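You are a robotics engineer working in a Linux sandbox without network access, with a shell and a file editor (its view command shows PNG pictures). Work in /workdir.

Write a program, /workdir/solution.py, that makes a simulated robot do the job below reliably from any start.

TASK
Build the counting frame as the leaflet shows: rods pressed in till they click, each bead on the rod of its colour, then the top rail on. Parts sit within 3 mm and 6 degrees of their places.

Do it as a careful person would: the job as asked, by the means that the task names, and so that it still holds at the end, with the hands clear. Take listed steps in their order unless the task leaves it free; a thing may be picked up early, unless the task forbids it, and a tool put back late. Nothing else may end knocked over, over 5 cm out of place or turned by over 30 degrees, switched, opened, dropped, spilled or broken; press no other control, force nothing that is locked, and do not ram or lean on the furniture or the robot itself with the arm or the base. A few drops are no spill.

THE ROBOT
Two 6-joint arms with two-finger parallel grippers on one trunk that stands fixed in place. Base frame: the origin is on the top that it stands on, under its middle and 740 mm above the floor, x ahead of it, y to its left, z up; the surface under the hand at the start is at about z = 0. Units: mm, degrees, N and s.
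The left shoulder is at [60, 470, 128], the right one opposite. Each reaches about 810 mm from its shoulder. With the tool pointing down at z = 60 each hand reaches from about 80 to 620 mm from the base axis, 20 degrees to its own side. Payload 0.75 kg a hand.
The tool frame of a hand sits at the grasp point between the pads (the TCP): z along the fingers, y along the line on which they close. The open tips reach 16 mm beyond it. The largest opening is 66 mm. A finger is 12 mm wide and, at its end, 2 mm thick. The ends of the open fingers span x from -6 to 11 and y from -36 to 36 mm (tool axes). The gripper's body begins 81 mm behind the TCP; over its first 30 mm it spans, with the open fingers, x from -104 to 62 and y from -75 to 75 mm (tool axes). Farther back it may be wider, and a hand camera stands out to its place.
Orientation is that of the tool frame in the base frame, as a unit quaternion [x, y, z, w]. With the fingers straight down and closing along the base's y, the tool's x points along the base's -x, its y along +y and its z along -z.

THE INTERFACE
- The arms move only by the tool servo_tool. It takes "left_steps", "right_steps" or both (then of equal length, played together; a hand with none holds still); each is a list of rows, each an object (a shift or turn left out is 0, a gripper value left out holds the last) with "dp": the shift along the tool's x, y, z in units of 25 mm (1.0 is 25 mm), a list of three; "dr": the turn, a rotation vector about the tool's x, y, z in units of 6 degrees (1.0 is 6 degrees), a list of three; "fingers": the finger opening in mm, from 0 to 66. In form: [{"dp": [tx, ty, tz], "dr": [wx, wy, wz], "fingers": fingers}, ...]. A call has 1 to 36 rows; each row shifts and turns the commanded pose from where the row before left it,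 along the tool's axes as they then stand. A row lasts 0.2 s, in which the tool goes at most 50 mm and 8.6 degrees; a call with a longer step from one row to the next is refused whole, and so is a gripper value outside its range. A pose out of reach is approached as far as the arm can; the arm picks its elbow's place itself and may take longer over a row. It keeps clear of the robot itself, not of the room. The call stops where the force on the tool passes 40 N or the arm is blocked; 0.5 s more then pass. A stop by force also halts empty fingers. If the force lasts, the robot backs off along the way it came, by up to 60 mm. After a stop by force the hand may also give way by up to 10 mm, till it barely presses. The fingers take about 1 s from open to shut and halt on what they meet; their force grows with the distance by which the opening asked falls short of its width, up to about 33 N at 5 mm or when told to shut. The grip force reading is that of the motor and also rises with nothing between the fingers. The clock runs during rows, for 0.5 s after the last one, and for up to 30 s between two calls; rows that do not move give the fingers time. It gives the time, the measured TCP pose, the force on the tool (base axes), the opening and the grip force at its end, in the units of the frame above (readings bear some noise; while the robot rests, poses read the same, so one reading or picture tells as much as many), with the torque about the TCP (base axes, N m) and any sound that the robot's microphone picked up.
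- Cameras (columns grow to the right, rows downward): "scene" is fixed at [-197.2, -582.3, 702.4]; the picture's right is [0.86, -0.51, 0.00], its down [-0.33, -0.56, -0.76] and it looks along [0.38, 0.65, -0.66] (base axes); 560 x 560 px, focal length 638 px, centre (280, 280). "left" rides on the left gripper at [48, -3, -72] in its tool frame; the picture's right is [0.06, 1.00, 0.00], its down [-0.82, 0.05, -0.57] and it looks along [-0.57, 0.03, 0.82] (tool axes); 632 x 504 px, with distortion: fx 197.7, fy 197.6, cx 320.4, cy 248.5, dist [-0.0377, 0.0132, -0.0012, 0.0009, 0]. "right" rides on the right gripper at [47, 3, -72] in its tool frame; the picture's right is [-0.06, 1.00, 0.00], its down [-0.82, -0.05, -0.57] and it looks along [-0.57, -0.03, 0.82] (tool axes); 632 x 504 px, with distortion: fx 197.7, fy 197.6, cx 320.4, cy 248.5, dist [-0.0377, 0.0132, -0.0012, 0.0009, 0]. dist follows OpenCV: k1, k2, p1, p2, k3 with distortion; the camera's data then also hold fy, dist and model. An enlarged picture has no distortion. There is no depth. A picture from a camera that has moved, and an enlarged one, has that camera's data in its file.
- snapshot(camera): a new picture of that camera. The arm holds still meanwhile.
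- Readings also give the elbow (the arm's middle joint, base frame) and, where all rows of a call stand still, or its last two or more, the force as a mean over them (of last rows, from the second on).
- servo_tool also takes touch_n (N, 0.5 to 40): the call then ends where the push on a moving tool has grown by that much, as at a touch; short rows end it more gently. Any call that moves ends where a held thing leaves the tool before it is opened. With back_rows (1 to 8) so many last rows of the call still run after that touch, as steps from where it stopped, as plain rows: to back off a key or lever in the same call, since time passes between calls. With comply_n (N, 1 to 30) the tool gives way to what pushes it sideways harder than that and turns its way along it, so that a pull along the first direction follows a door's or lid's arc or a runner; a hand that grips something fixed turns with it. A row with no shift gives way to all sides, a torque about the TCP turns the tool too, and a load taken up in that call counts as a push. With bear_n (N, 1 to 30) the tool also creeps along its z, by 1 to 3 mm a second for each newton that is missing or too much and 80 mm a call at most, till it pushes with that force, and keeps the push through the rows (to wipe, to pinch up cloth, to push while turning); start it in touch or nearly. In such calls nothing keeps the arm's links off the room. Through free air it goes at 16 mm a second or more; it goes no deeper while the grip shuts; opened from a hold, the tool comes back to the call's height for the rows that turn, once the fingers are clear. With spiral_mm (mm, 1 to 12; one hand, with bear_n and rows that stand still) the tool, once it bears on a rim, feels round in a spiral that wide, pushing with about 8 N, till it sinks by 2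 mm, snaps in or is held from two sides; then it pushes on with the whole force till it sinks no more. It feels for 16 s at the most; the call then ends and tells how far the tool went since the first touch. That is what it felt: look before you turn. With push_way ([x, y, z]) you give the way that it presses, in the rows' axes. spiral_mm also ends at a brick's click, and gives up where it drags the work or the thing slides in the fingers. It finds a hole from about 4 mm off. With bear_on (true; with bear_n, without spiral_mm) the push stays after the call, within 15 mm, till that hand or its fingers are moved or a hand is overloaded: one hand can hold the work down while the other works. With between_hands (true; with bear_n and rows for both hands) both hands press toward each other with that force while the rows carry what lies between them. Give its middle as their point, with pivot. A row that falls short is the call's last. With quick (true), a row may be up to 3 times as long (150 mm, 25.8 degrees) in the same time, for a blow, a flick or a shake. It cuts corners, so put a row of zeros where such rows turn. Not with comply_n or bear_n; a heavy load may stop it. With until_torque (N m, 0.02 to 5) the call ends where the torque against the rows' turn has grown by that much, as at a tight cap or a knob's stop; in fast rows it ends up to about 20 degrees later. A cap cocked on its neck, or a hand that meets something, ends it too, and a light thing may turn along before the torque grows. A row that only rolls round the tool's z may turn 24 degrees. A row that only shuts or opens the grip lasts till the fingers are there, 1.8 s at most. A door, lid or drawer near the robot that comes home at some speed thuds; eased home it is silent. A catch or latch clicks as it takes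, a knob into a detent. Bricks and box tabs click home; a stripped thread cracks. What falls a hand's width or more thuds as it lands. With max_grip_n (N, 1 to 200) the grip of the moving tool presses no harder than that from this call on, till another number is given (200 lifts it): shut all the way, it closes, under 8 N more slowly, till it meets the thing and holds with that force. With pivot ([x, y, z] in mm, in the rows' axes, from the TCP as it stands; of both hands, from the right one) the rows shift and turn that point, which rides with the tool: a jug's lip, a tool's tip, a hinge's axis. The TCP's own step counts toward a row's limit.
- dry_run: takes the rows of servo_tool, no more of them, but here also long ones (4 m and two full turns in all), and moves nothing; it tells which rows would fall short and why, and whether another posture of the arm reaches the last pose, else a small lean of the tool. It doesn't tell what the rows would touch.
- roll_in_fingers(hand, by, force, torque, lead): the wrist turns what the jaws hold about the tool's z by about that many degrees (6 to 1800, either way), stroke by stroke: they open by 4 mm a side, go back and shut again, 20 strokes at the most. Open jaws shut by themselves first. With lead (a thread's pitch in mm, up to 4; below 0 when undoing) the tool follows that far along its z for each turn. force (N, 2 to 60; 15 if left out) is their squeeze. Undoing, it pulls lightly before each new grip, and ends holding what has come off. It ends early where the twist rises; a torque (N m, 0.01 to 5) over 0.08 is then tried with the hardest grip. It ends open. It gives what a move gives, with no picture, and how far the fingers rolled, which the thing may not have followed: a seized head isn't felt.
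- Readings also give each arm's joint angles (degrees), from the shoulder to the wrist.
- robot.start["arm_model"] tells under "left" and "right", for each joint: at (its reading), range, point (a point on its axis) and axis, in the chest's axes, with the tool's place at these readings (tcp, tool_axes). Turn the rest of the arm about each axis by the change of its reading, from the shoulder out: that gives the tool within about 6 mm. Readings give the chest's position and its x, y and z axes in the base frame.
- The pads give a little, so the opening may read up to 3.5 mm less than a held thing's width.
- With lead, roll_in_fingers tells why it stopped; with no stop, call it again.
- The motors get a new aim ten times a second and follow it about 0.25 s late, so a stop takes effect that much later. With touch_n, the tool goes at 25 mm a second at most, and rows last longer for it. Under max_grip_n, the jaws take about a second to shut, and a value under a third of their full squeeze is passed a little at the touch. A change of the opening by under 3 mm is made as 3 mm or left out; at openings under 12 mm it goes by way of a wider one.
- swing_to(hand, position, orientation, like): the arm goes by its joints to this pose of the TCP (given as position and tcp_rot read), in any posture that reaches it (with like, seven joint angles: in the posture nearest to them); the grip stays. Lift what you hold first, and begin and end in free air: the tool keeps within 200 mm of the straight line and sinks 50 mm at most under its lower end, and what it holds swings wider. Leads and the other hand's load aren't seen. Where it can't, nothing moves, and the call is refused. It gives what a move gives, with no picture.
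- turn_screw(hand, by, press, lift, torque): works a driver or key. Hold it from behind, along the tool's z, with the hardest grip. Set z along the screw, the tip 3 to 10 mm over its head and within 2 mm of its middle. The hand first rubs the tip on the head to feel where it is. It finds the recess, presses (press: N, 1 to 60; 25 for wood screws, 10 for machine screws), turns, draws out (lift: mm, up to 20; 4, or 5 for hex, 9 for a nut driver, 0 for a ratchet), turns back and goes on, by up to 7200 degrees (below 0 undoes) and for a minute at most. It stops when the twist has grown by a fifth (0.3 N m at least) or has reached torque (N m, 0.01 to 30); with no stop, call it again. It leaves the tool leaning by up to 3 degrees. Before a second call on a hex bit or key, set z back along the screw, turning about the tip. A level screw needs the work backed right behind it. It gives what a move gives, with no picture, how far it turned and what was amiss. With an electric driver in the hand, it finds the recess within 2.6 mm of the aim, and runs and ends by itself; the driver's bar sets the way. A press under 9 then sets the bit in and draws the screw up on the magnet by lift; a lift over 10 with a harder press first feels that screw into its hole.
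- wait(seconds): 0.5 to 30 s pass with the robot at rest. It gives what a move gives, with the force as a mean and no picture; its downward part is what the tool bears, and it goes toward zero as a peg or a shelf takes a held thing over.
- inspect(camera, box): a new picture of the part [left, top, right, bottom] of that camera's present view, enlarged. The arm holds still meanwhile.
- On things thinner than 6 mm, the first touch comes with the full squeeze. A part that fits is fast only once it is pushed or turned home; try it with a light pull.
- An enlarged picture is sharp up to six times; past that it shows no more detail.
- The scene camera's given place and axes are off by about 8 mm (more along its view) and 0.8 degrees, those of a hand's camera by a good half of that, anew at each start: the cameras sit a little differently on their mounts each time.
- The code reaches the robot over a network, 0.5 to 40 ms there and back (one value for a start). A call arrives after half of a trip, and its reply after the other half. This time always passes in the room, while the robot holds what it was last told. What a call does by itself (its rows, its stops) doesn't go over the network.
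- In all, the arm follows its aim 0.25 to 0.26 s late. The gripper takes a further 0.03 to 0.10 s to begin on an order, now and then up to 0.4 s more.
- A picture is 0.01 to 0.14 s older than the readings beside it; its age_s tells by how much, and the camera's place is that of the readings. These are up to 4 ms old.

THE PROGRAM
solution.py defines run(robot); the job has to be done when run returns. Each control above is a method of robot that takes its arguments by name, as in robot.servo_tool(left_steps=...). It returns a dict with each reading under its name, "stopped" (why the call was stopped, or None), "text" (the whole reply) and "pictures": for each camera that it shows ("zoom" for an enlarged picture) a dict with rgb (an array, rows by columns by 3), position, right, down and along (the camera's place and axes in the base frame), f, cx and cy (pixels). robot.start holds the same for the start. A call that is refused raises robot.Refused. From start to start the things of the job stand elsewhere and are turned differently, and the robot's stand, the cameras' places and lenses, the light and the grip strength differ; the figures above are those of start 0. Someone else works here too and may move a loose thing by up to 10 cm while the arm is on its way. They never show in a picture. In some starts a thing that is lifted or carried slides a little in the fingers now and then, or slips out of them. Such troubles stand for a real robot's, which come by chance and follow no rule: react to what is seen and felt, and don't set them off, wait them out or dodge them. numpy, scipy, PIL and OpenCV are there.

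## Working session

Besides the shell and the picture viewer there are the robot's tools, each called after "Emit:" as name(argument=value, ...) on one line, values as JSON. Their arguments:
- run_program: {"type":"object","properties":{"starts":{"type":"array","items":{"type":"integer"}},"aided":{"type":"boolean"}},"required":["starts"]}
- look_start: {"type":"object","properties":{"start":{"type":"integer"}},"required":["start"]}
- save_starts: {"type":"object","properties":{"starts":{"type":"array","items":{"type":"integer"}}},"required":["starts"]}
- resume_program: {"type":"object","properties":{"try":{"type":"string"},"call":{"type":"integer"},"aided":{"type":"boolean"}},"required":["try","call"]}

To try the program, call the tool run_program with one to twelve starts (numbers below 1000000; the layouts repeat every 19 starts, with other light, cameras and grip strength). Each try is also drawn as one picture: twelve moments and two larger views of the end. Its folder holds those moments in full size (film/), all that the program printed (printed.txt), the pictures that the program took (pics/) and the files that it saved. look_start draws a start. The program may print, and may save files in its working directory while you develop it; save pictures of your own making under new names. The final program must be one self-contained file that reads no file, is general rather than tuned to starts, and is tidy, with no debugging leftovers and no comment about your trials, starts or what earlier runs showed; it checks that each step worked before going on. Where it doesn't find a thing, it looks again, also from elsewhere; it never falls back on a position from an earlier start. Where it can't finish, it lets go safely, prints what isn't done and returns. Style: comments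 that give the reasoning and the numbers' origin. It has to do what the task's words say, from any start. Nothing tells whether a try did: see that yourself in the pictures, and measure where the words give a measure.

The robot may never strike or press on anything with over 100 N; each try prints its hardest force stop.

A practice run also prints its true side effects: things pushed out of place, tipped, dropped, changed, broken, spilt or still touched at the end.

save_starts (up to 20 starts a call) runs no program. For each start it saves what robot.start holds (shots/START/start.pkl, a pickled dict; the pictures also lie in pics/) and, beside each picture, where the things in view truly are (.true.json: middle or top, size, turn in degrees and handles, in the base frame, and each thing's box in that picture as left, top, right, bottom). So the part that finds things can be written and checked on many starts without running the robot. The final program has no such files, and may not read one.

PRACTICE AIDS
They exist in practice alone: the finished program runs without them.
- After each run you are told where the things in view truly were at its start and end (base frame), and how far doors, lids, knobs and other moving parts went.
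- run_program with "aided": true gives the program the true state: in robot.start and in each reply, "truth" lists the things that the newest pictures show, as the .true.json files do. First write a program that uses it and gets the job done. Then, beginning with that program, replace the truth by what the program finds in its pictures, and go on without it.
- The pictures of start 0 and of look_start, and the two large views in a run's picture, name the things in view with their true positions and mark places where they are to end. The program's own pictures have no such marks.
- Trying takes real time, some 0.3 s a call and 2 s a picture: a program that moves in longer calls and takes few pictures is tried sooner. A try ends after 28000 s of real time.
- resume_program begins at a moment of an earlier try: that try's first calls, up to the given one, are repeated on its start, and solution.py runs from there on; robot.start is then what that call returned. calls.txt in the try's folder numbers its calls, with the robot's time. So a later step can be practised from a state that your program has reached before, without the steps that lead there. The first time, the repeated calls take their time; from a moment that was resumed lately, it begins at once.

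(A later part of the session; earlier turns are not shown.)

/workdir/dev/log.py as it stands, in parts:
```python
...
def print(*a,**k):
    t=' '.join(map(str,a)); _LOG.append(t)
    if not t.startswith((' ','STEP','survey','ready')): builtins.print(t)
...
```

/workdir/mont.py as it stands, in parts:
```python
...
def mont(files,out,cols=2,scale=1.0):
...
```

Emit:
run_program(starts=[1902,1904,1906,1908,1910,1911,1912,1914,1916,1917])

```text
start 1902: the program ran to its end; ended at 745 s after 756 calls; force stops 0; side effects: none; picture: runs/045_start1902/film.png
truly, at the start (base frame, mm): counting frame base middle [410.0, 34.0, 14.0], turned 24.0 degrees; top rail middle [337.0, 326.0, 7.0], turned 137.0 degrees; bead middle [257.0, -207.0, 12.0], turned -61.0 degrees; bead middle [282.0, -258.0, 12.0], turned -61.0 degrees; bead middle [309.0, -306.0, 12.0], turned -61.0 degrees; bead middle [303.0, -179.0, 12.0], turned -61.0 degrees; bead middle [335.0, -226.0, 12.0], turned -61.0 degrees; bead middle [361.0, -282.0, 12.0], turned -61.0 degrees; bead middle [359.0, -149.0, 12.0], turned -61.0 degrees; bead middle [387.0, -202.0, 12.0], turned -61.0 degrees; bead middle [412.0, -252.0, 12.0], turned -61.0 degrees; rod middle [536.0, 359.0, 69.0], turned -94.0 degrees; rod middle [533.0, 309.0, 69.0], turned -94.0 degrees; rod middle [529.0, 259.0, 69.0], turned -94.0 degrees; bead tray middle [333.0, -229.0, 6.0], turned -61.0 degrees; rod block middle [533.0, 309.0, 14.0], turned -94.0 degrees
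truly, at the end (base frame, mm): counting frame base middle [413.0, 36.0, 14.0], turned 23.0 degrees; top rail middle [412.0, 35.0, 123.0], turned 23.0 degrees; bead middle [470.0, 61.0, 81.0], turned -37.0 degrees; bead middle [355.0, 12.0, 36.0], turned -38.0 degrees; bead middle [413.0, 36.0, 36.0], turned 84.0 degrees; bead middle [356.0, 12.0, 51.0], turned -68.0 degrees; bead middle [469.0, 60.0, 51.0], turned -80.0 degrees; bead middle [470.0, 60.0, 66.0], turned -97.0 degrees; bead middle [412.0, 35.0, 51.0], turned -113.0 degrees; bead middle [470.0, 60.0, 36.0], turned -37.0 degrees; bead middle [356.0, 11.0, 66.0], turned -7.0 degrees; rod middle [413.0, 36.0, 70.0], turned -84.0 degrees; rod middle [470.0, 60.0, 70.0], turned -129.0 degrees; rod middle [356.0, 11.0, 70.0], turned -84.0 degrees; bead tray middle [334.0, -229.0, 6.0], turned -61.0 degrees; rod block middle [530.0, 310.0, 14.0], turned -94.0 degrees
The counting frame is built.

start 1904: the program ran to its end; ended at 629 s after 669 calls; force stops 0; side effects: none; picture: runs/045_start1904/film.png
truly, at the start (base frame, mm): counting frame base middle [190.0, 25.0, 14.0], turned 109.0 degrees; top rail middle [120.0, 320.0, 7.0], turned -53.0 degrees; bead middle [136.0, -226.0, 12.0], turned -79.0 degrees; bead middle [144.0, -282.0, 12.0], turned -79.0 degrees; bead middle [156.0, -336.0, 12.0], turned -79.0 degrees; bead middle [188.0, -213.0, 12.0], turned -79.0 degrees; bead middle [205.0, -267.0, 12.0], turned -79.0 degrees; bead middle [212.0, -328.0, 12.0], turned -79.0 degrees; bead middle [250.0, -201.0, 12.0], turned -79.0 degrees; bead middle [262.0, -261.0, 12.0], turned -79.0 degrees; bead middle [270.0, -315.0, 12.0], turned -79.0 degrees; rod middle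 [310.0, 336.0, 69.0], turned -88.0 degrees; rod middle [312.0, 286.0, 69.0], turned -88.0 degrees; rod middle [314.0, 236.0, 69.0], turned -88.0 degrees; leaflet middle [501.0, 41.0, 133.0], turned -78.0 degrees; bead tray middle [202.0, -270.0, 6.0], turned -79.0 degrees
truly, at the end (base frame, mm): counting frame base middle [190.0, 31.0, 14.0], turned 109.0 degrees; top rail middle [190.0, 30.0, 123.0], turned -71.0 degrees; bead middle [169.0, 88.0, 81.0], turned -43.0 degrees; bead middle [210.0, -27.0, 51.0], turned -45.0 degrees; bead middle [190.0, 31.0, 51.0], turned -57.0 degrees; bead middle [210.0, -28.0, 36.0], turned -90.0 degrees; bead middle [170.0, 89.0, 51.0], turned -75.0 degrees; bead middle [170.0, 88.0, 66.0], turned -105.0 degrees; bead middle [190.0, 31.0, 36.0], turned -45.0 degrees; bead middle [169.0, 89.0, 36.0], turned -15.0 degrees; bead middle [211.0, -28.0, 66.0], turned -45.0 degrees; rod middle [169.0, 89.0, 70.0], turned -129.0 degrees; rod middle [190.0, 31.0, 70.0], turned -83.0 degrees; rod middle [210.0, -28.0, 70.0], turned -83.0 degrees; rod block middle [311.0, 287.0, 14.0], turned -88.0 degrees; bead tray middle [202.0, -270.0, 6.0], turned -79.0 degrees
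The counting frame is built.

start 1906: the program ran to its end; ended at 618 s after 639 calls; force stops 0; side effects: none; picture: runs/045_start1906/film.png
truly, at the start (base frame, mm): counting frame base middle [251.0, 26.0, 14.0], turned 22.0 degrees; top rail middle [71.0, 305.0, 7.0], turned -144.0 degrees; bead middle [212.0, -119.0, 12.0], turned -97.0 degrees; bead middle [202.0, -175.0, 12.0], turned -97.0 degrees; bead middle [196.0, -230.0, 12.0], turned -97.0 degrees; bead middle [265.0, -123.0, 12.0], turned -97.0 degrees; bead middle [264.0, -179.0, 12.0], turned -97.0 degrees; bead middle [252.0, -240.0, 12.0], turned -97.0 degrees; bead middle [328.0, -131.0, 12.0], turned -97.0 degrees; bead middle [320.0, -191.0, 12.0], turned -97.0 degrees; bead middle [312.0, -245.0, 12.0], turned -97.0 degrees; rod middle [294.0, 376.0, 69.0], turned -86.0 degrees; rod middle [298.0, 326.0, 69.0], turned -86.0 degrees; rod middle [302.0, 276.0, 69.0], turned -86.0 degrees; leaflet middle [501.0, -7.0, 133.0], turned -89.0 degrees; bead tray middle [261.0, -181.0, 6.0], turned -97.0 degrees
truly, at the end (base frame, mm): counting frame base middle [252.0, 27.0, 14.0], turned 22.0 degrees; top rail middle [251.0, 28.0, 123.0], turned 22.0 degrees; bead middle [310.0, 51.0, 81.0], turned -105.0 degrees; bead middle [195.0, 4.0, 51.0], turned -81.0 degrees; bead middle [252.0, 27.0, 36.0], turned -79.0 degrees; bead middle [194.0, 4.0, 36.0], turned -111.0 degrees; bead middle [310.0, 51.0, 51.0], turned -107.0 degrees; bead middle [309.0, 51.0, 66.0], turned 45.0 degrees; bead middle [252.0, 27.0, 51.0], turned -49.0 degrees; bead middle [309.0, 51.0, 36.0], turned -48.0 degrees; bead middle [194.0, 4.0, 66.0], turned -59.0 degrees; rod middle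 [309.0, 51.0, 70.0], turned -124.0 degrees; rod middle [252.0, 27.0, 70.0], turned -96.0 degrees; rod middle [194.0, 4.0, 70.0], turned -110.0 degrees; rod block middle [298.0, 326.0, 14.0], turned -86.0 degrees; bead tray middle [261.0, -181.0, 6.0], turned -97.0 degrees
The counting frame is built.

start 1908: the program ran to its end; ended at 618 s after 632 calls; force stops 0; side effects: none; picture: runs/045_start1908/film.png
truly, at the start (base frame, mm): counting frame base middle [274.0, 33.0, 14.0], turned -33.0 degrees; top rail middle [106.0, 235.0, 7.0], turned -150.0 degrees; bead middle [94.0, -225.0, 12.0], turned -79.0 degrees; bead middle [102.0, -281.0, 12.0], turned -79.0 degrees; bead middle [114.0, -335.0, 12.0], turned -79.0 degrees; bead middle [146.0, -212.0, 12.0], turned -79.0 degrees; bead middle [163.0, -266.0, 12.0], turned -79.0 degrees; bead middle [170.0, -327.0, 12.0], turned -79.0 degrees; bead middle [209.0, -200.0, 12.0], turned -79.0 degrees; bead middle [220.0, -260.0, 12.0], turned -79.0 degrees; bead middle [228.0, -314.0, 12.0], turned -79.0 degrees; rod middle [351.0, 332.0, 69.0], turned -109.0 degrees; rod middle [335.0, 285.0, 69.0], turned -109.0 degrees; rod middle [319.0, 238.0, 69.0], turned -109.0 degrees; leaflet middle [534.0, -5.0, 133.0], turned -83.0 degrees; bead tray middle [160.0, -269.0, 6.0], turned -79.0 degrees
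truly, at the end (base frame, mm): counting frame base middle [278.0, 31.0, 14.0], turned -33.0 degrees; top rail middle [278.0, 31.0, 123.0], turned -33.0 degrees; bead middle [331.0, -2.0, 81.0], turned -68.0 degrees; bead middle [226.0, 64.0, 66.0], turned -171.0 degrees; bead middle [277.0, 31.0, 51.0], turned 131.0 degrees; bead middle [226.0, 64.0, 36.0], turned -122.0 degrees; bead middle [330.0, -2.0, 51.0], turned -18.0 degrees; bead middle [330.0, -3.0, 66.0], turned 39.0 degrees; bead middle [278.0, 32.0, 36.0], turned -13.0 degrees; bead middle [331.0, -3.0, 36.0], turned 21.0 degrees; bead middle [226.0, 64.0, 51.0], turned -144.0 degrees; rod middle [330.0, -3.0, 70.0], turned -142.0 degrees; rod middle [278.0, 31.0, 70.0], turned -81.0 degrees; rod middle [226.0, 64.0, 70.0], turned -82.0 degrees; rod block middle [334.0, 287.0, 14.0], turned -109.0 degrees; bead tray middle [160.0, -269.0, 6.0], turned -79.0 degrees
The counting frame is built.

start 1910: the program ran to its end; ended at 663 s after 733 calls; force stops 0; side effects: none; picture: runs/045_start1910/film.png
truly, at the start (base frame, mm): counting frame base middle [211.0, 94.0, 14.0], turned -140.0 degrees; top rail middle [142.0, 355.0, 7.0], turned -170.0 degrees; bead middle [221.0, -111.0, 12.0], turned -105.0 degrees; bead middle [203.0, -165.0, 12.0], turned -105.0 degrees; bead middle [189.0, -218.0, 12.0], turned -105.0 degrees; bead middle [273.0, -123.0, 12.0], turned -105.0 degrees; bead middle [264.0, -178.0, 12.0], turned -105.0 degrees; bead middle [243.0, -236.0, 12.0], turned -105.0 degrees; bead middle [334.0, -139.0, 12.0], turned -105.0 degrees; bead middle [318.0, -198.0, 12.0], turned -105.0 degrees; bead middle [301.0, -250.0, 12.0], turned -105.0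 degrees; rod middle [314.0, 416.0, 69.0], turned -82.0 degrees; rod middle [322.0, 367.0, 69.0], turned -82.0 degrees; rod middle [329.0, 317.0, 69.0], turned -82.0 degrees; bead tray middle [260.0, -180.0, 6.0], turned -105.0 degrees; leaflet middle [531.0, 95.0, 133.0], turned -102.0 degrees
truly, at the end (base frame, mm): counting frame base middle [214.0, 96.0, 14.0], turned -141.0 degrees; top rail middle [214.0, 95.0, 123.0], turned 39.0 degrees; bead middle [262.0, 134.0, 51.0], turned -112.0 degrees; bead middle [262.0, 134.0, 36.0], turned -82.0 degrees; bead middle [262.0, 134.0, 66.0], turned 5.0 degrees; rod middle [166.0, 57.0, 70.0], turned -135.0 degrees; rod middle [214.0, 96.0, 70.0], turned -89.0 degrees; rod middle [263.0, 134.0, 70.0], turned -89.0 degrees; rod block middle [320.0, 368.0, 14.0], turned -82.0 degrees; bead tray middle [256.0, -180.0, 6.0], turned -106.0 degrees
The counting frame is built.

start 1911: the program ran to its end; ended at 677 s after 692 calls; force stops 0; side effects: none; picture: runs/045_start1911/film.png
truly, at the start (base frame, mm): counting frame base middle [215.0, 94.0, 14.0], turned 19.0 degrees; top rail middle [99.0, 301.0, 7.0], turned 117.0 degrees; bead middle [30.0, -171.0, 12.0], turned -59.0 degrees; bead middle [57.0, -221.0, 12.0], turned -59.0 degrees; bead middle [86.0, -268.0, 12.0], turned -59.0 degrees; bead middle [74.0, -141.0, 12.0], turned -59.0 degrees; bead middle [108.0, -186.0, 12.0], turned -59.0 degrees; bead middle [136.0, -241.0, 12.0], turned -59.0 degrees; bead middle [129.0, -108.0, 12.0], turned -59.0 degrees; bead middle [160.0, -161.0, 12.0], turned -59.0 degrees; bead middle [186.0, -209.0, 12.0], turned -59.0 degrees; rod middle [268.0, 348.0, 69.0], turned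 -108.0 degrees; rod middle [253.0, 301.0, 69.0], turned -108.0 degrees; rod middle [238.0, 253.0, 69.0], turned -108.0 degrees; leaflet middle [454.0, 28.0, 133.0], turned -94.0 degrees; rod block middle [253.0, 301.0, 14.0], turned -108.0 degrees
truly, at the end (base frame, mm): counting frame base middle [216.0, 98.0, 14.0], turned 19.0 degrees; top rail middle [216.0, 98.0, 123.0], turned -161.0 degrees; bead middle [275.0, 118.0, 51.0], turned -39.0 degrees; bead middle [158.0, 78.0, 66.0], turned -10.0 degrees; bead middle [216.0, 97.0, 51.0], turned -176.0 degrees; bead middle [157.0, 78.0, 36.0], turned 6.0 degrees; bead middle [275.0, 118.0, 36.0], turned -85.0 degrees; bead middle [275.0, 118.0, 66.0], turned 125.0 degrees; bead middle [216.0, 98.0, 36.0], turned 21.0 degrees; bead middle [275.0, 118.0, 81.0], turned 4.0 degrees; bead middle [158.0, 78.0, 51.0], turned -70.0 degrees; rod middle [275.0, 118.0, 70.0], turned -150.0 degrees; rod middle [216.0, 98.0, 70.0], turned -87.0 degrees; rod middle [157.0, 78.0, 70.0], turned -88.0 degrees; rod block middle [250.0, 302.0, 14.0], turned -108.0 degrees; bead tray middle [107.0, -190.0, 6.0], turned -59.0 degrees
The counting frame is built.

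start 1912: the program ran to its end; ended at 666 s after 715 calls; force stops 0; side effects: none; picture: runs/045_start1912/film.png
truly, at the start (base frame, mm): counting frame base middle [224.0, 177.0, 14.0], turned 55.0 degrees; top rail middle [452.0, 58.0, 7.0], turned -87.0 degrees; bead middle [194.0, -58.0, 12.0], turned -101.0 degrees; bead middle [180.0, -113.0, 12.0], turned -101.0 degrees; bead middle [170.0, -167.0, 12.0], turned -101.0 degrees; bead middle [247.0, -66.0, 12.0], turned -101.0 degrees; bead middle [242.0, -122.0, 12.0], turned -101.0 degrees; bead middle [226.0, -182.0, 12.0], turned -101.0 degrees; bead middle [310.0, -79.0, 12.0], turned -101.0 degrees; bead middle [297.0, -138.0, 12.0], turned -101.0 degrees; bead middle [284.0, -192.0, 12.0], turned -101.0 degrees; rod middle [403.0, 308.0, 69.0], turned -85.0 degrees; rod middle [407.0, 258.0, 69.0], turned -85.0 degrees; rod middle [411.0, 209.0, 69.0], turned -85.0 degrees; bead tray middle [239.0, -124.0, 6.0], turned -101.0 degrees; leaflet middle [603.0, -19.0, 133.0], turned -96.0 degrees
truly, at the end (base frame, mm): counting frame base middle [230.0, 171.0, 14.0], turned 51.0 degrees; top rail middle [230.0, 171.0, 123.0], turned 51.0 degrees; bead middle [268.0, 220.0, 51.0], turned -154.0 degrees; bead middle [191.0, 123.0, 66.0], turned -156.0 degrees; bead middle [229.0, 171.0, 51.0], turned -94.0 degrees; bead middle [190.0, 123.0, 36.0], turned -124.0 degrees; bead middle [269.0, 219.0, 36.0], turned -131.0 degrees; bead middle [269.0, 219.0, 66.0], turned -64.0 degrees; bead middle [229.0, 171.0, 36.0], turned -143.0 degrees; bead middle [269.0, 219.0, 81.0], turned -122.0 degrees; bead middle [190.0, 123.0, 51.0], turned -80.0 degrees; rod middle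 [269.0, 219.0, 70.0], turned -95.0 degrees; rod middle [230.0, 171.0, 70.0], turned -67.0 degrees; rod middle [190.0, 123.0, 70.0], turned -95.0 degrees; rod block middle [405.0, 260.0, 14.0], turned -85.0 degrees
The counting frame is built.

start 1914: the program ran to its end; ended at 612 s after 658 calls; force stops 0; side effects: none; picture: runs/045_start1914/film.png
truly, at the start (base frame, mm): counting frame base middle [227.0, 32.0, 14.0], turned -82.0 degrees; top rail middle [252.0, 242.0, 7.0], turned 34.0 degrees; bead middle [115.0, -234.0, 12.0], turned -95.0 degrees; bead middle [107.0, -289.0, 12.0], turned -95.0 degrees; bead middle [103.0, -345.0, 12.0], turned -95.0 degrees; bead middle [168.0, -236.0, 12.0], turned -95.0 degrees; bead middle [169.0, -292.0, 12.0], turned -95.0 degrees; bead middle [159.0, -353.0, 12.0], turned -95.0 degrees; bead middle [232.0, -242.0, 12.0], turned -95.0 degrees; bead middle [225.0, -302.0, 12.0], turned -95.0 degrees; bead middle [219.0, -357.0, 12.0], turned -95.0 degrees; rod middle [380.0, 206.0, 69.0], turned -91.0 degrees; rod middle [379.0, 156.0, 69.0], turned -91.0 degrees; rod middle [378.0, 106.0, 69.0], turned -91.0 degrees; rod block middle [379.0, 156.0, 14.0], turned -91.0 degrees; leaflet middle [514.0, -164.0, 133.0], turned -90.0 degrees
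truly, at the end (base frame, mm): counting frame base middle [229.0, 33.0, 14.0], turned -82.0 degrees; top rail middle [230.0, 33.0, 123.0], turned -82.0 degrees; bead middle [238.0, -28.0, 66.0], turned -161.0 degrees; bead middle [220.0, 94.0, 66.0], turned 5.0 degrees; bead middle [229.0, 34.0, 51.0], turned 140.0 degrees; bead middle [221.0, 95.0, 36.0], turned -116.0 degrees; bead middle [237.0, -28.0, 36.0], turned -59.0 degrees; bead middle [237.0, -28.0, 81.0], turned 62.0 degrees; bead middle [229.0, 33.0, 36.0], turned -69.0 degrees; bead middle [237.0, -29.0, 51.0], turned -32.0 degrees; bead middle [220.0, 95.0, 51.0], turned -70.0 degrees; rod middle [229.0, 33.0, 70.0], turned -128.0 degrees; rod middle [221.0, 95.0, 70.0], turned -82.0 degrees; rod middle [237.0, -28.0, 70.0], turned -127.0 degrees; bead tray middle [166.0, -294.0, 6.0], turned -95.0 degrees; rod block middle [378.0, 157.0, 14.0], turned -91.0 degrees
The counting frame is built.

start 1916: the program ran to its end; ended at 1055 s after 1066 calls; force stops 0; side effects: none; picture: runs/045_start1916/film.png
truly, at the start (base frame, mm): counting frame base middle [199.0, 250.0, 14.0], turned -82.0 degrees; top rail middle [325.0, -46.0, 7.0], turned 90.0 degrees; bead middle [46.0, -177.0, 12.0], turned -77.0 degrees; bead middle [56.0, -232.0, 12.0], turned -77.0 degrees; bead middle [69.0, -286.0, 12.0], turned -77.0 degrees; bead middle [97.0, -162.0, 12.0], turned -77.0 degrees; bead middle [116.0, -215.0, 12.0], turned -77.0 degrees; bead middle [125.0, -276.0, 12.0], turned -77.0 degrees; bead middle [159.0, -148.0, 12.0], turned -77.0 degrees; bead middle [172.0, -207.0, 12.0], turned -77.0 degrees; bead middle [183.0, -261.0, 12.0], turned -77.0 degrees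; rod middle [330.0, 291.0, 69.0], turned -96.0 degrees; rod middle [324.0, 241.0, 69.0], turned -96.0 degrees; rod middle [319.0, 192.0, 69.0], turned -96.0 degrees; leaflet middle [489.0, -31.0, 133.0], turned -93.0 degrees; rod block middle [324.0, 241.0, 14.0], turned -96.0 degrees
truly, at the end (base frame, mm): counting frame base middle [206.0, 238.0, 14.0], turned -81.0 degrees; top rail middle [206.0, 238.0, 123.0], turned 99.0 degrees; bead middle [216.0, 176.0, 51.0], turned 67.0 degrees; bead middle [197.0, 299.0, 51.0], turned -6.0 degrees; bead middle [206.0, 238.0, 51.0], turned -67.0 degrees; bead middle [197.0, 299.0, 36.0], turned -23.0 degrees; bead middle [216.0, 176.0, 36.0], turned 97.0 degrees; bead middle [216.0, 177.0, 66.0], turned -82.0 degrees; bead middle [206.0, 239.0, 36.0], turned -99.0 degrees; bead middle [216.0, 176.0, 81.0], turned -97.0 degrees; bead middle [197.0, 299.0, 66.0], turned 86.0 degrees; rod middle [216.0, 177.0, 70.0], turned -120.0 degrees; rod middle [206.0, 238.0, 70.0], turned -73.0 degrees; rod middle [197.0, 299.0, 70.0], turned -73.0 degrees; rod block middle [323.0, 243.0, 14.0], turned -97.0 degrees; bead tray middle [113.0, -218.0, 6.0], turned -76.0 degrees
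Looking again: the red bead isn't where it was.
Looking again: the left hand doesn't reach that far.
The counting frame is built.

start 1917: the program ran to its end; ended at 608 s after 644 calls; force stops 0; side effects: none; picture: runs/045_start1917/film.png
truly, at the start (base frame, mm): counting frame base middle [252.0, -12.0, 14.0], turned -128.0 degrees; top rail middle [126.0, 239.0, 7.0], turned 73.0 degrees; bead middle [129.0, -199.0, 12.0], turned -99.0 degrees; bead middle [118.0, -254.0, 12.0], turned -99.0 degrees; bead middle [110.0, -309.0, 12.0], turned -99.0 degrees; bead middle [182.0, -205.0, 12.0], turned -99.0 degrees; bead middle [180.0, -261.0, 12.0], turned -99.0 degrees; bead middle [166.0, -321.0, 12.0], turned -99.0 degrees; bead middle [245.0, -214.0, 12.0], turned -99.0 degrees; bead middle [235.0, -274.0, 12.0], turned -99.0 degrees; bead middle [225.0, -328.0, 12.0], turned -99.0 degrees; rod middle [332.0, 253.0, 69.0], turned -50.0 degrees; rod middle [365.0, 215.0, 69.0], turned -50.0 degrees; rod middle [397.0, 177.0, 69.0], turned -50.0 degrees; rod block middle [365.0, 215.0, 14.0], turned -50.0 degrees; bead tray middle [176.0, -263.0, 6.0], turned -99.0 degrees
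truly, at the end (base frame, mm): counting frame base middle [255.0, -7.0, 14.0], turned -128.0 degrees; top rail middle [255.0, -7.0, 123.0], turned 52.0 degrees; bead middle [216.0, -56.0, 81.0], turned -155.0 degrees; bead middle [293.0, 41.0, 66.0], turned -106.0 degrees; bead middle [255.0, -7.0, 51.0], turned -108.0 degrees; bead middle [293.0, 42.0, 51.0], turned -111.0 degrees; bead middle [217.0, -55.0, 36.0], turned -68.0 degrees; bead middle [216.0, -55.0, 66.0], turned 73.0 degrees; bead middle [254.0, -7.0, 36.0], turned -88.0 degrees; bead middle [216.0, -55.0, 51.0], turned -38.0 degrees; bead middle [293.0, 42.0, 36.0], turned -59.0 degrees; rod middle [216.0, -55.0, 70.0], turned -120.0 degrees; rod middle [255.0, -7.0, 70.0], turned -105.0 degrees; rod middle [293.0, 42.0, 70.0], turned -75.0 degrees; bead tray middle [176.0, -263.0, 6.0], turned -99.0 degrees; rod block middle [364.0, 216.0, 14.0], turned -49.0 degrees
The counting frame is built.
```

```bash
cd /workdir && ls runs/045_start1910 runs/045_start1910/film; ls runs/045_start1910/pics | tail -8; cat mont.py
```

```text
runs/045_start1910:
calls.txt
film
film.png
pics
printed.txt
solution.py

runs/045_start1910/film:
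00_0s.png
01_28s.png
02_68s.png
03_94s.png
04_118s.png
05_165s.png
06_225s.png
07_283s.png
08_350s.png
09_434s.png
10_593s.png
11_663s.png
755_zoom.json
755_zoom.png
756_left.json
756_left.png
777_zoom.json
777_zoom.png
778_left.json
778_left.png
import sys,cv2,numpy as np
def mont(files,out,cols=2,scale=1.0):
    ims=[cv2.imread(f) if isinstance(f,str) else f for f in files]
    ims=[cv2.resize(i,None,fx=scale,fy=scale,interpolation=cv2.INTER_AREA if scale<1 else cv2.INTER_CUBIC) for i in ims]
    H=max(i.shape[0] for i in ims);W=max(i.shape[1] for i in ims)
    rows=(len(ims)+cols-1)//cols
    M=np.zeros((rows*H,cols*W,3),np.uint8)
    for k,i in enumerate(ims):
        M[k//cols*H:k//cols*H+i.shape[0],k%cols*W:k%cols*W+i.shape[1]]=i
        if isinstance(files[k],str): cv2.putText(M,files[k].split('/')[-1],(k%cols*W+3,k//cols*H+12),0,0.4,(255,255,255),1)
    cv2.imwrite(out,M)
if __name__=='__main__':
    mont(sys.argv[4:],sys.argv[1],int(sys.argv[2]),float(sys.argv[3]))
```

View /workdir/runs/045_start1910/film.png

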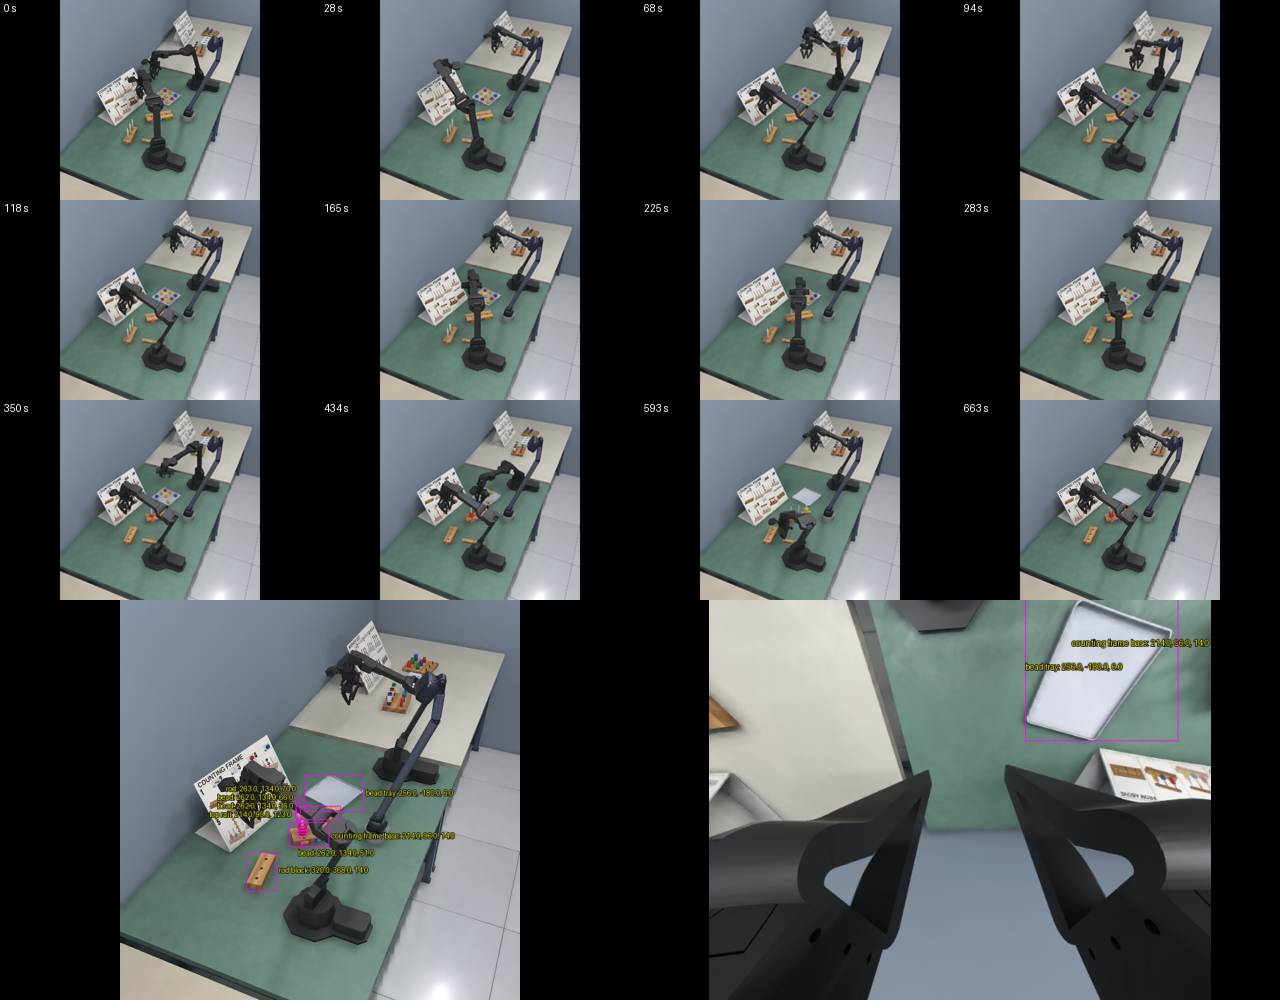

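```bash
cd /workdir && python - <<'EOF'
import glob,cv2,numpy as np
from mont import mont
ims=[]
for d in sorted(glob.glob('runs/045_*')):
    f=sorted(glob.glob(d+'/pics/*.png'),key=lambda p:int(p.split('/')[-1].split('_')[0]))
    for p in (f[-4],f[-2]):
        i=cv2.imread(p); i=cv2.resize(i,(400,319),interpolation=cv2.INTER_AREA)
        cv2.putText(i,d[-4:]+' '+p.split('/')[-1],(3,14),0,0.5,(255,255,255),1); ims.append(i)
mont(ims,'v/final045.png',4,1.0)
EOF
```

```text
(no output)
```

View /workdir/v/final045.png

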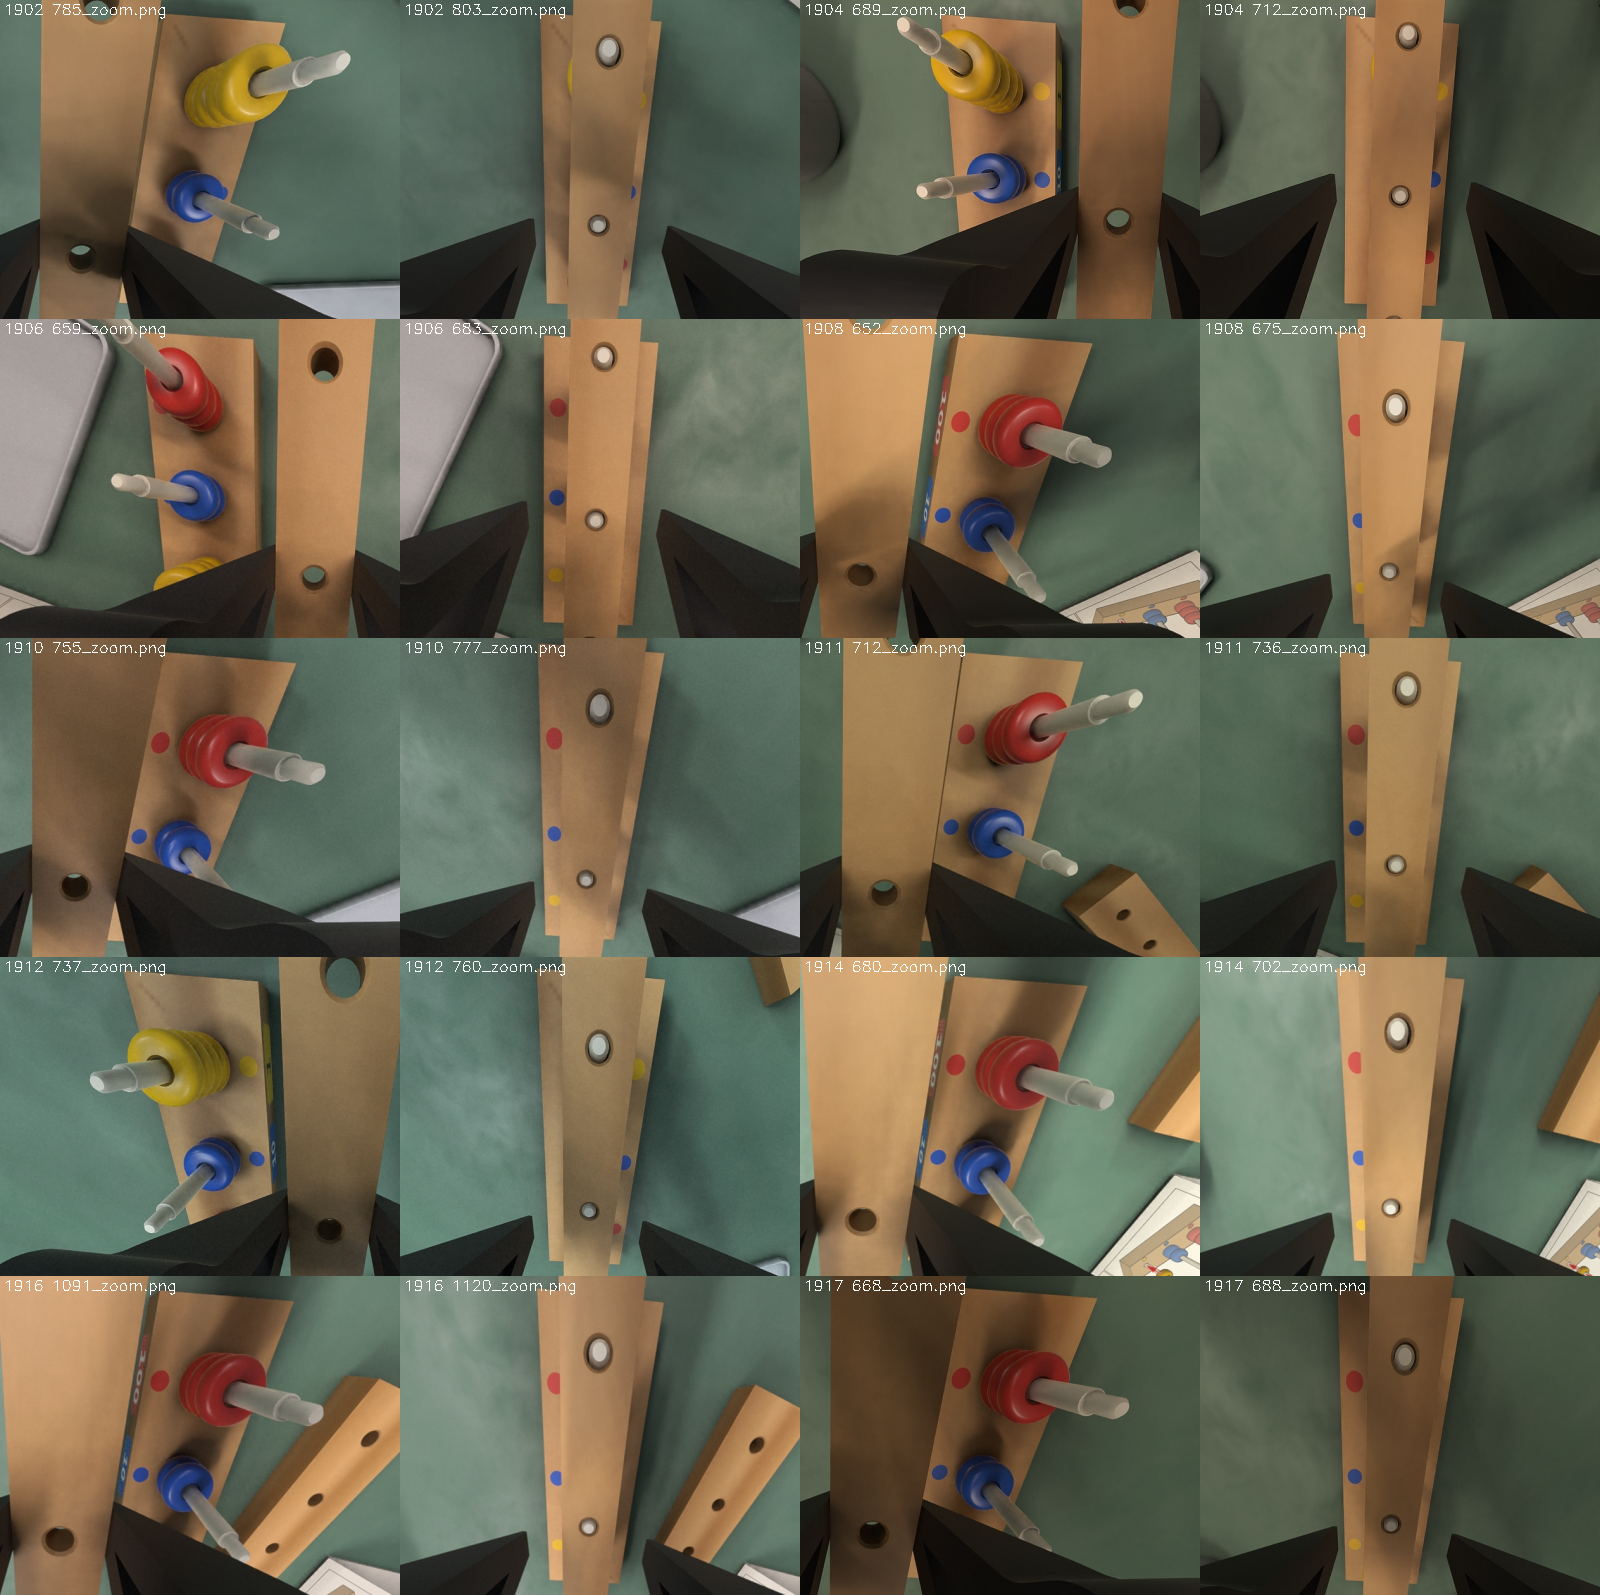

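```bash
cd /workdir && python - <<'EOF'
import glob,cv2,numpy as np
from mont import mont
def pics(d): return sorted(glob.glob(d+'/pics/*.png'),key=lambda p:int(p.split('/')[-1].split('_')[0]))
f=pics('runs/045_start1910'); print([p.split('/')[-1] for p in f[-14:]])
mont(f[-10:-4],'v/a.png',3,0.7)
f=pics('runs/045_start1916'); print(len(f),[p.split('/')[-1][:-4] for p in f])
EOF
head -c 600 runs/045_start1916/calls.txt
```

```text
['640_zoom.png', '641_zoom.png', '656_zoom.png', '657_zoom.png', '711_left.png', '714_left.png', '724_left.png', '726_left.png', '744_left.png', '746_left.png', '755_zoom.png', '756_left.png', '777_zoom.png', '778_left.png']
147 ['000_scene', '000_left', '000_right', '009_left', '016_zoom', '021_zoom', '027_zoom', '033_zoom', '039_zoom', '045_zoom', '051_zoom', '056_zoom', '066_zoom', '071_zoom', '077_zoom', '083_zoom', '088_zoom', '094_zoom', '100_zoom', '105_zoom', '115_left', '121_left', '126_left', '135_right', '141_right', '146_right', '160_zoom', '169_left', '171_zoom', '172_zoom', '203_zoom', '204_zoom', '213_zoom', '222_left', '224_zoom', '225_zoom', '261_zoom', '262_zoom', '271_zoom', '280_left', '282_left', '283_zoom', '308_left', '309_zoom', '318_left', '320_zoom', '328_zoom', '329_zoom', '360_zoom', '361_zoom', '373_right', '375_zoom', '383_right', '386_zoom', '406_left', '408_zoom', '416_zoom', '417_zoom', '451_zoom', '452_zoom', '463_right', '465_zoom', '473_right', '476_zoom', '497_left', '499_zoom', '504_zoom', '509_zoom', '514_zoom', '519_left', '525_left', '530_left', '538_right', '543_right', '548_right', '557_left', '562_left', '567_left', '572_left', '581_right', '586_right', '591_right', '596_right', '604_zoom', '605_zoom', '613_zoom', '626_left', '628_zoom', '636_zoom', '637_zoom', '660_zoom', '661_zoom', '669_left', '671_zoom',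 '682_left', '683_zoom', '707_left', '708_zoom', '720_right', '722_zoom', '732_right', '734_zoom', '755_left', '757_zoom', '765_zoom', '766_zoom', '793_zoom', '794_zoom', '802_zoom', '811_zoom', '812_zoom', '837_zoom', '838_zoom', '848_left', '850_zoom', '866_zoom', '867_zoom', '894_zoom', '895_zoom', '906_right', '908_zoom', '916_right', '918_zoom', '939_left', '941_zoom', '951_left', '952_zoom', '980_left', '981_zoom', '989_left', '991_zoom', '1010_left', '1015_left', '1020_left', '1028_right', '1034_right', '1039_right', '1046_left', '1047_zoom', '1071_left', '1072_zoom', '1081_left', '1083_left', '1091_zoom', '1092_left', '1120_zoom', '1121_left']
1 1.3 s swing_to
2 1.4 s dry_run
3 5.3 s servo_tool
4 5.3 s dry_run
5 6.1 s swing_to
6 6.1 s dry_run
7 9.2 s servo_tool
8 9.3 s snapshot
9 10.9 s dry_run
10 11.6 s swing_to
11 11.6 s dry_run
12 17.6 s servo_tool
13 17.6 s inspect
14 18.3 s dry_run
15 19.1 s swing_to
16 19.1 s dry_run
17 22.0 s servo_tool
18 22.0 s inspect
19 22.7 s dry_run
20 23.5 s swing_to
21 23.5 s dry_run
22 26.6 s servo_tool
23 26.6 s inspect
24 27.4 s dry_run
25 28.1 s swing_to
26 28.1 s dry_run
27 31.7 s servo_tool
28 31.7 s inspect
29 32.4 s dry_run
30 33.2 s swing_to
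31 33.2 s dry_run
32 36.7 s servo_tool
33 36.8 s in
```

View /workdir/v/a.png

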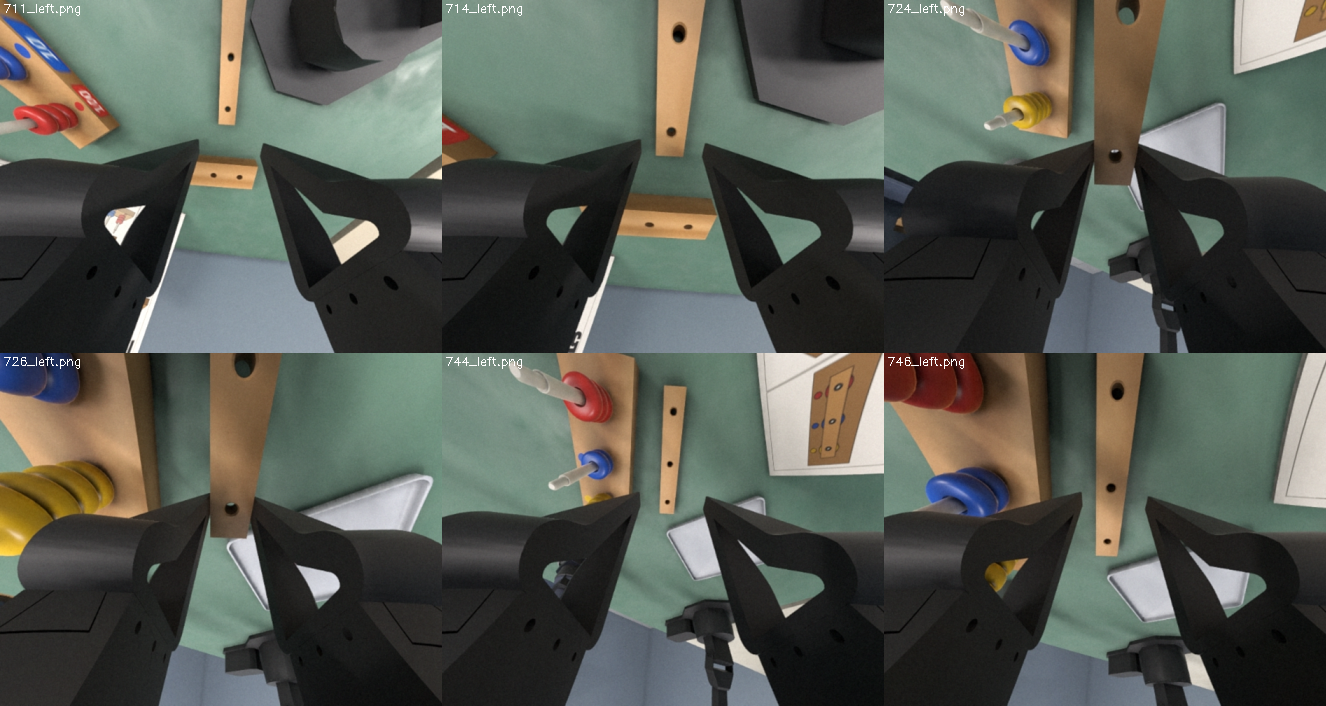

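```bash
cd /workdir && python - <<'EOF'
from mont import mont
d='runs/045_start1916/pics/'
mont([d+n+'.png' for n in ('473_right','476_zoom','497_left','499_zoom','504_zoom','519_left','613_zoom','626_left','951_left','952_zoom','980_left','981_zoom','989_left','991_zoom','1010_left','1047_zoom')],'v/a.png',4,0.6)
EOF
sed -n '985,1005p' runs/045_start1916/calls.txt
```

```text
985 982.5 s dry_run
986 985.0 s servo_tool
987 985.8 s swing_to
988 985.9 s dry_run
989 989.6 s servo_tool
990 989.6 s snapshot
991 989.7 s inspect
992 991.0 s swing_to
993 992.3 s servo_tool
994 993.1 s servo_tool
995 993.8 s servo_tool
996 994.5 s servo_tool
997 995.2 s servo_tool
998 996.0 s servo_tool
999 996.7 s servo_tool
1000 997.4 s servo_tool
1001 998.1 s servo_tool
1002 998.8 s servo_tool
1003 999.5 s servo_tool
1004 1000.2 s servo_tool
1005 1001.0 s servo_tool
```

View /workdir/v/a.png

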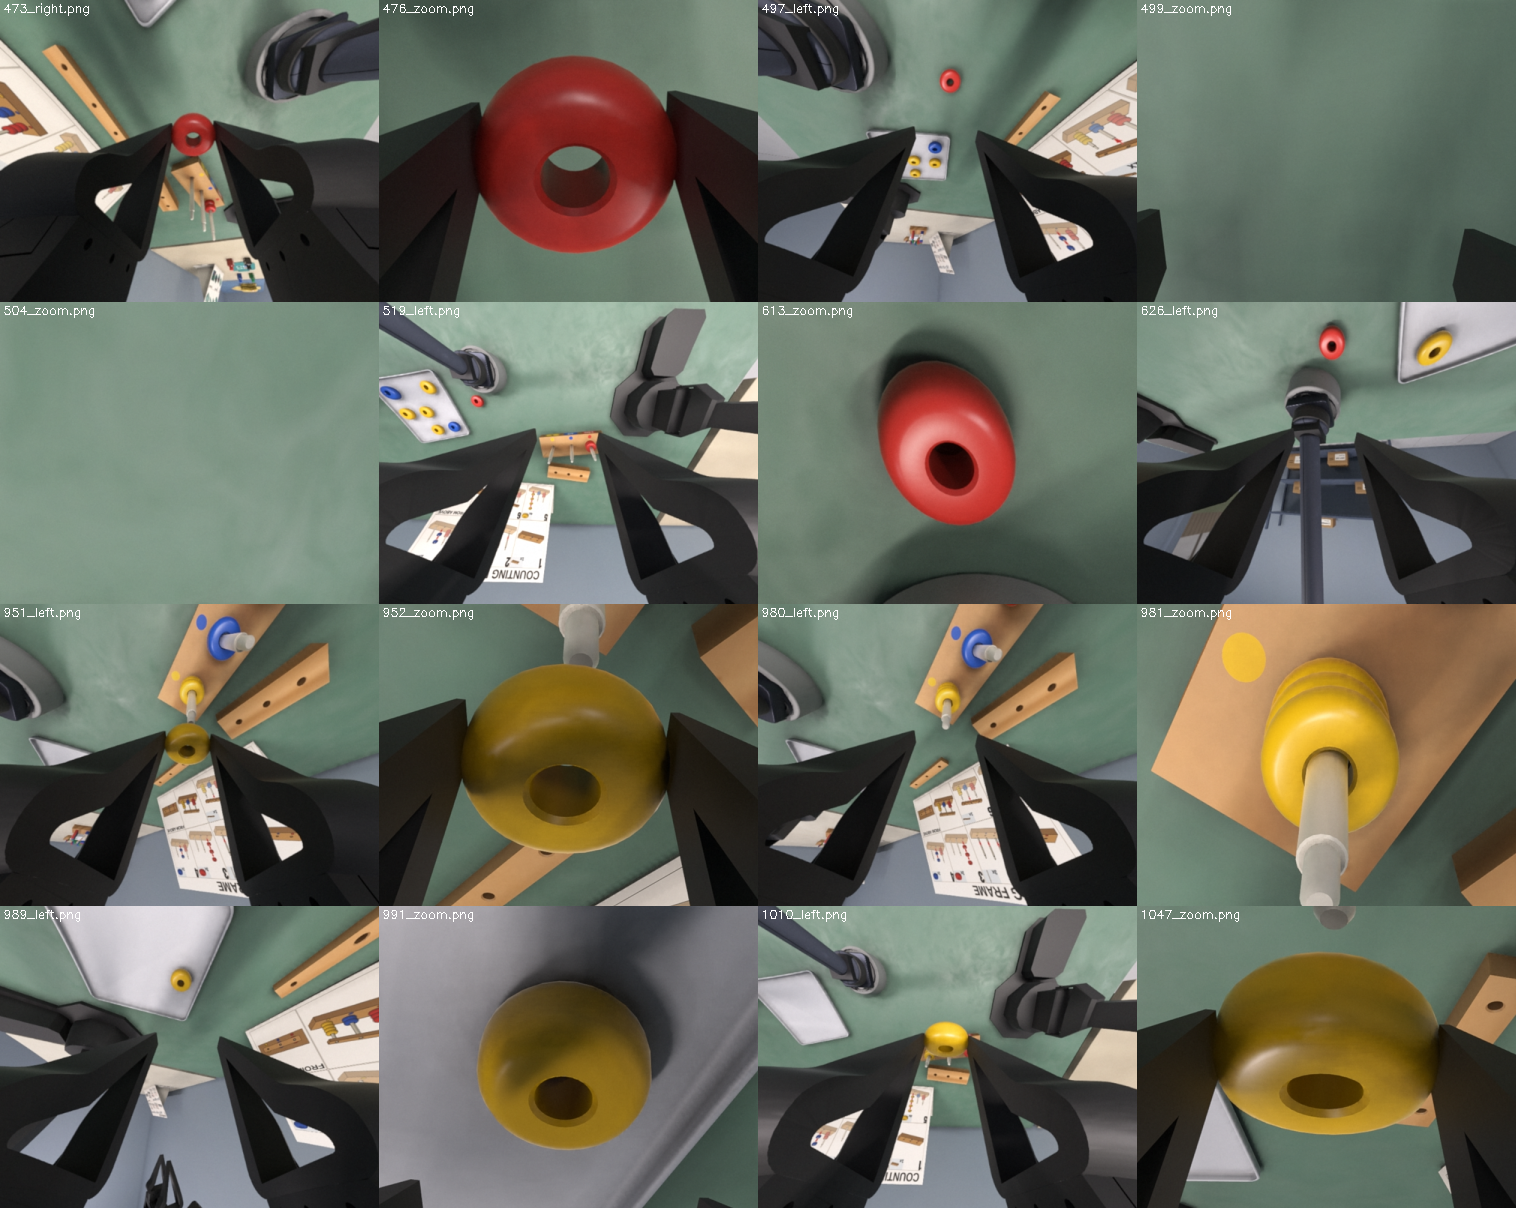

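```bash
cd /workdir && md5sum solution.py runs/045_*/solution.py | awk '{print $1}' | sort | uniq -c; cat runs/045_*/printed.txt | sort | uniq -c; grep -c "dev\b\|_wrap\|pickle" solution.py
```

```text
     11 fdbc3330e82df2682a219d7653d7ed0c
      1 Looking again: the left hand doesn't reach that far.
      1 Looking again: the red bead isn't where it was.
     10 The counting frame is built.
0
```

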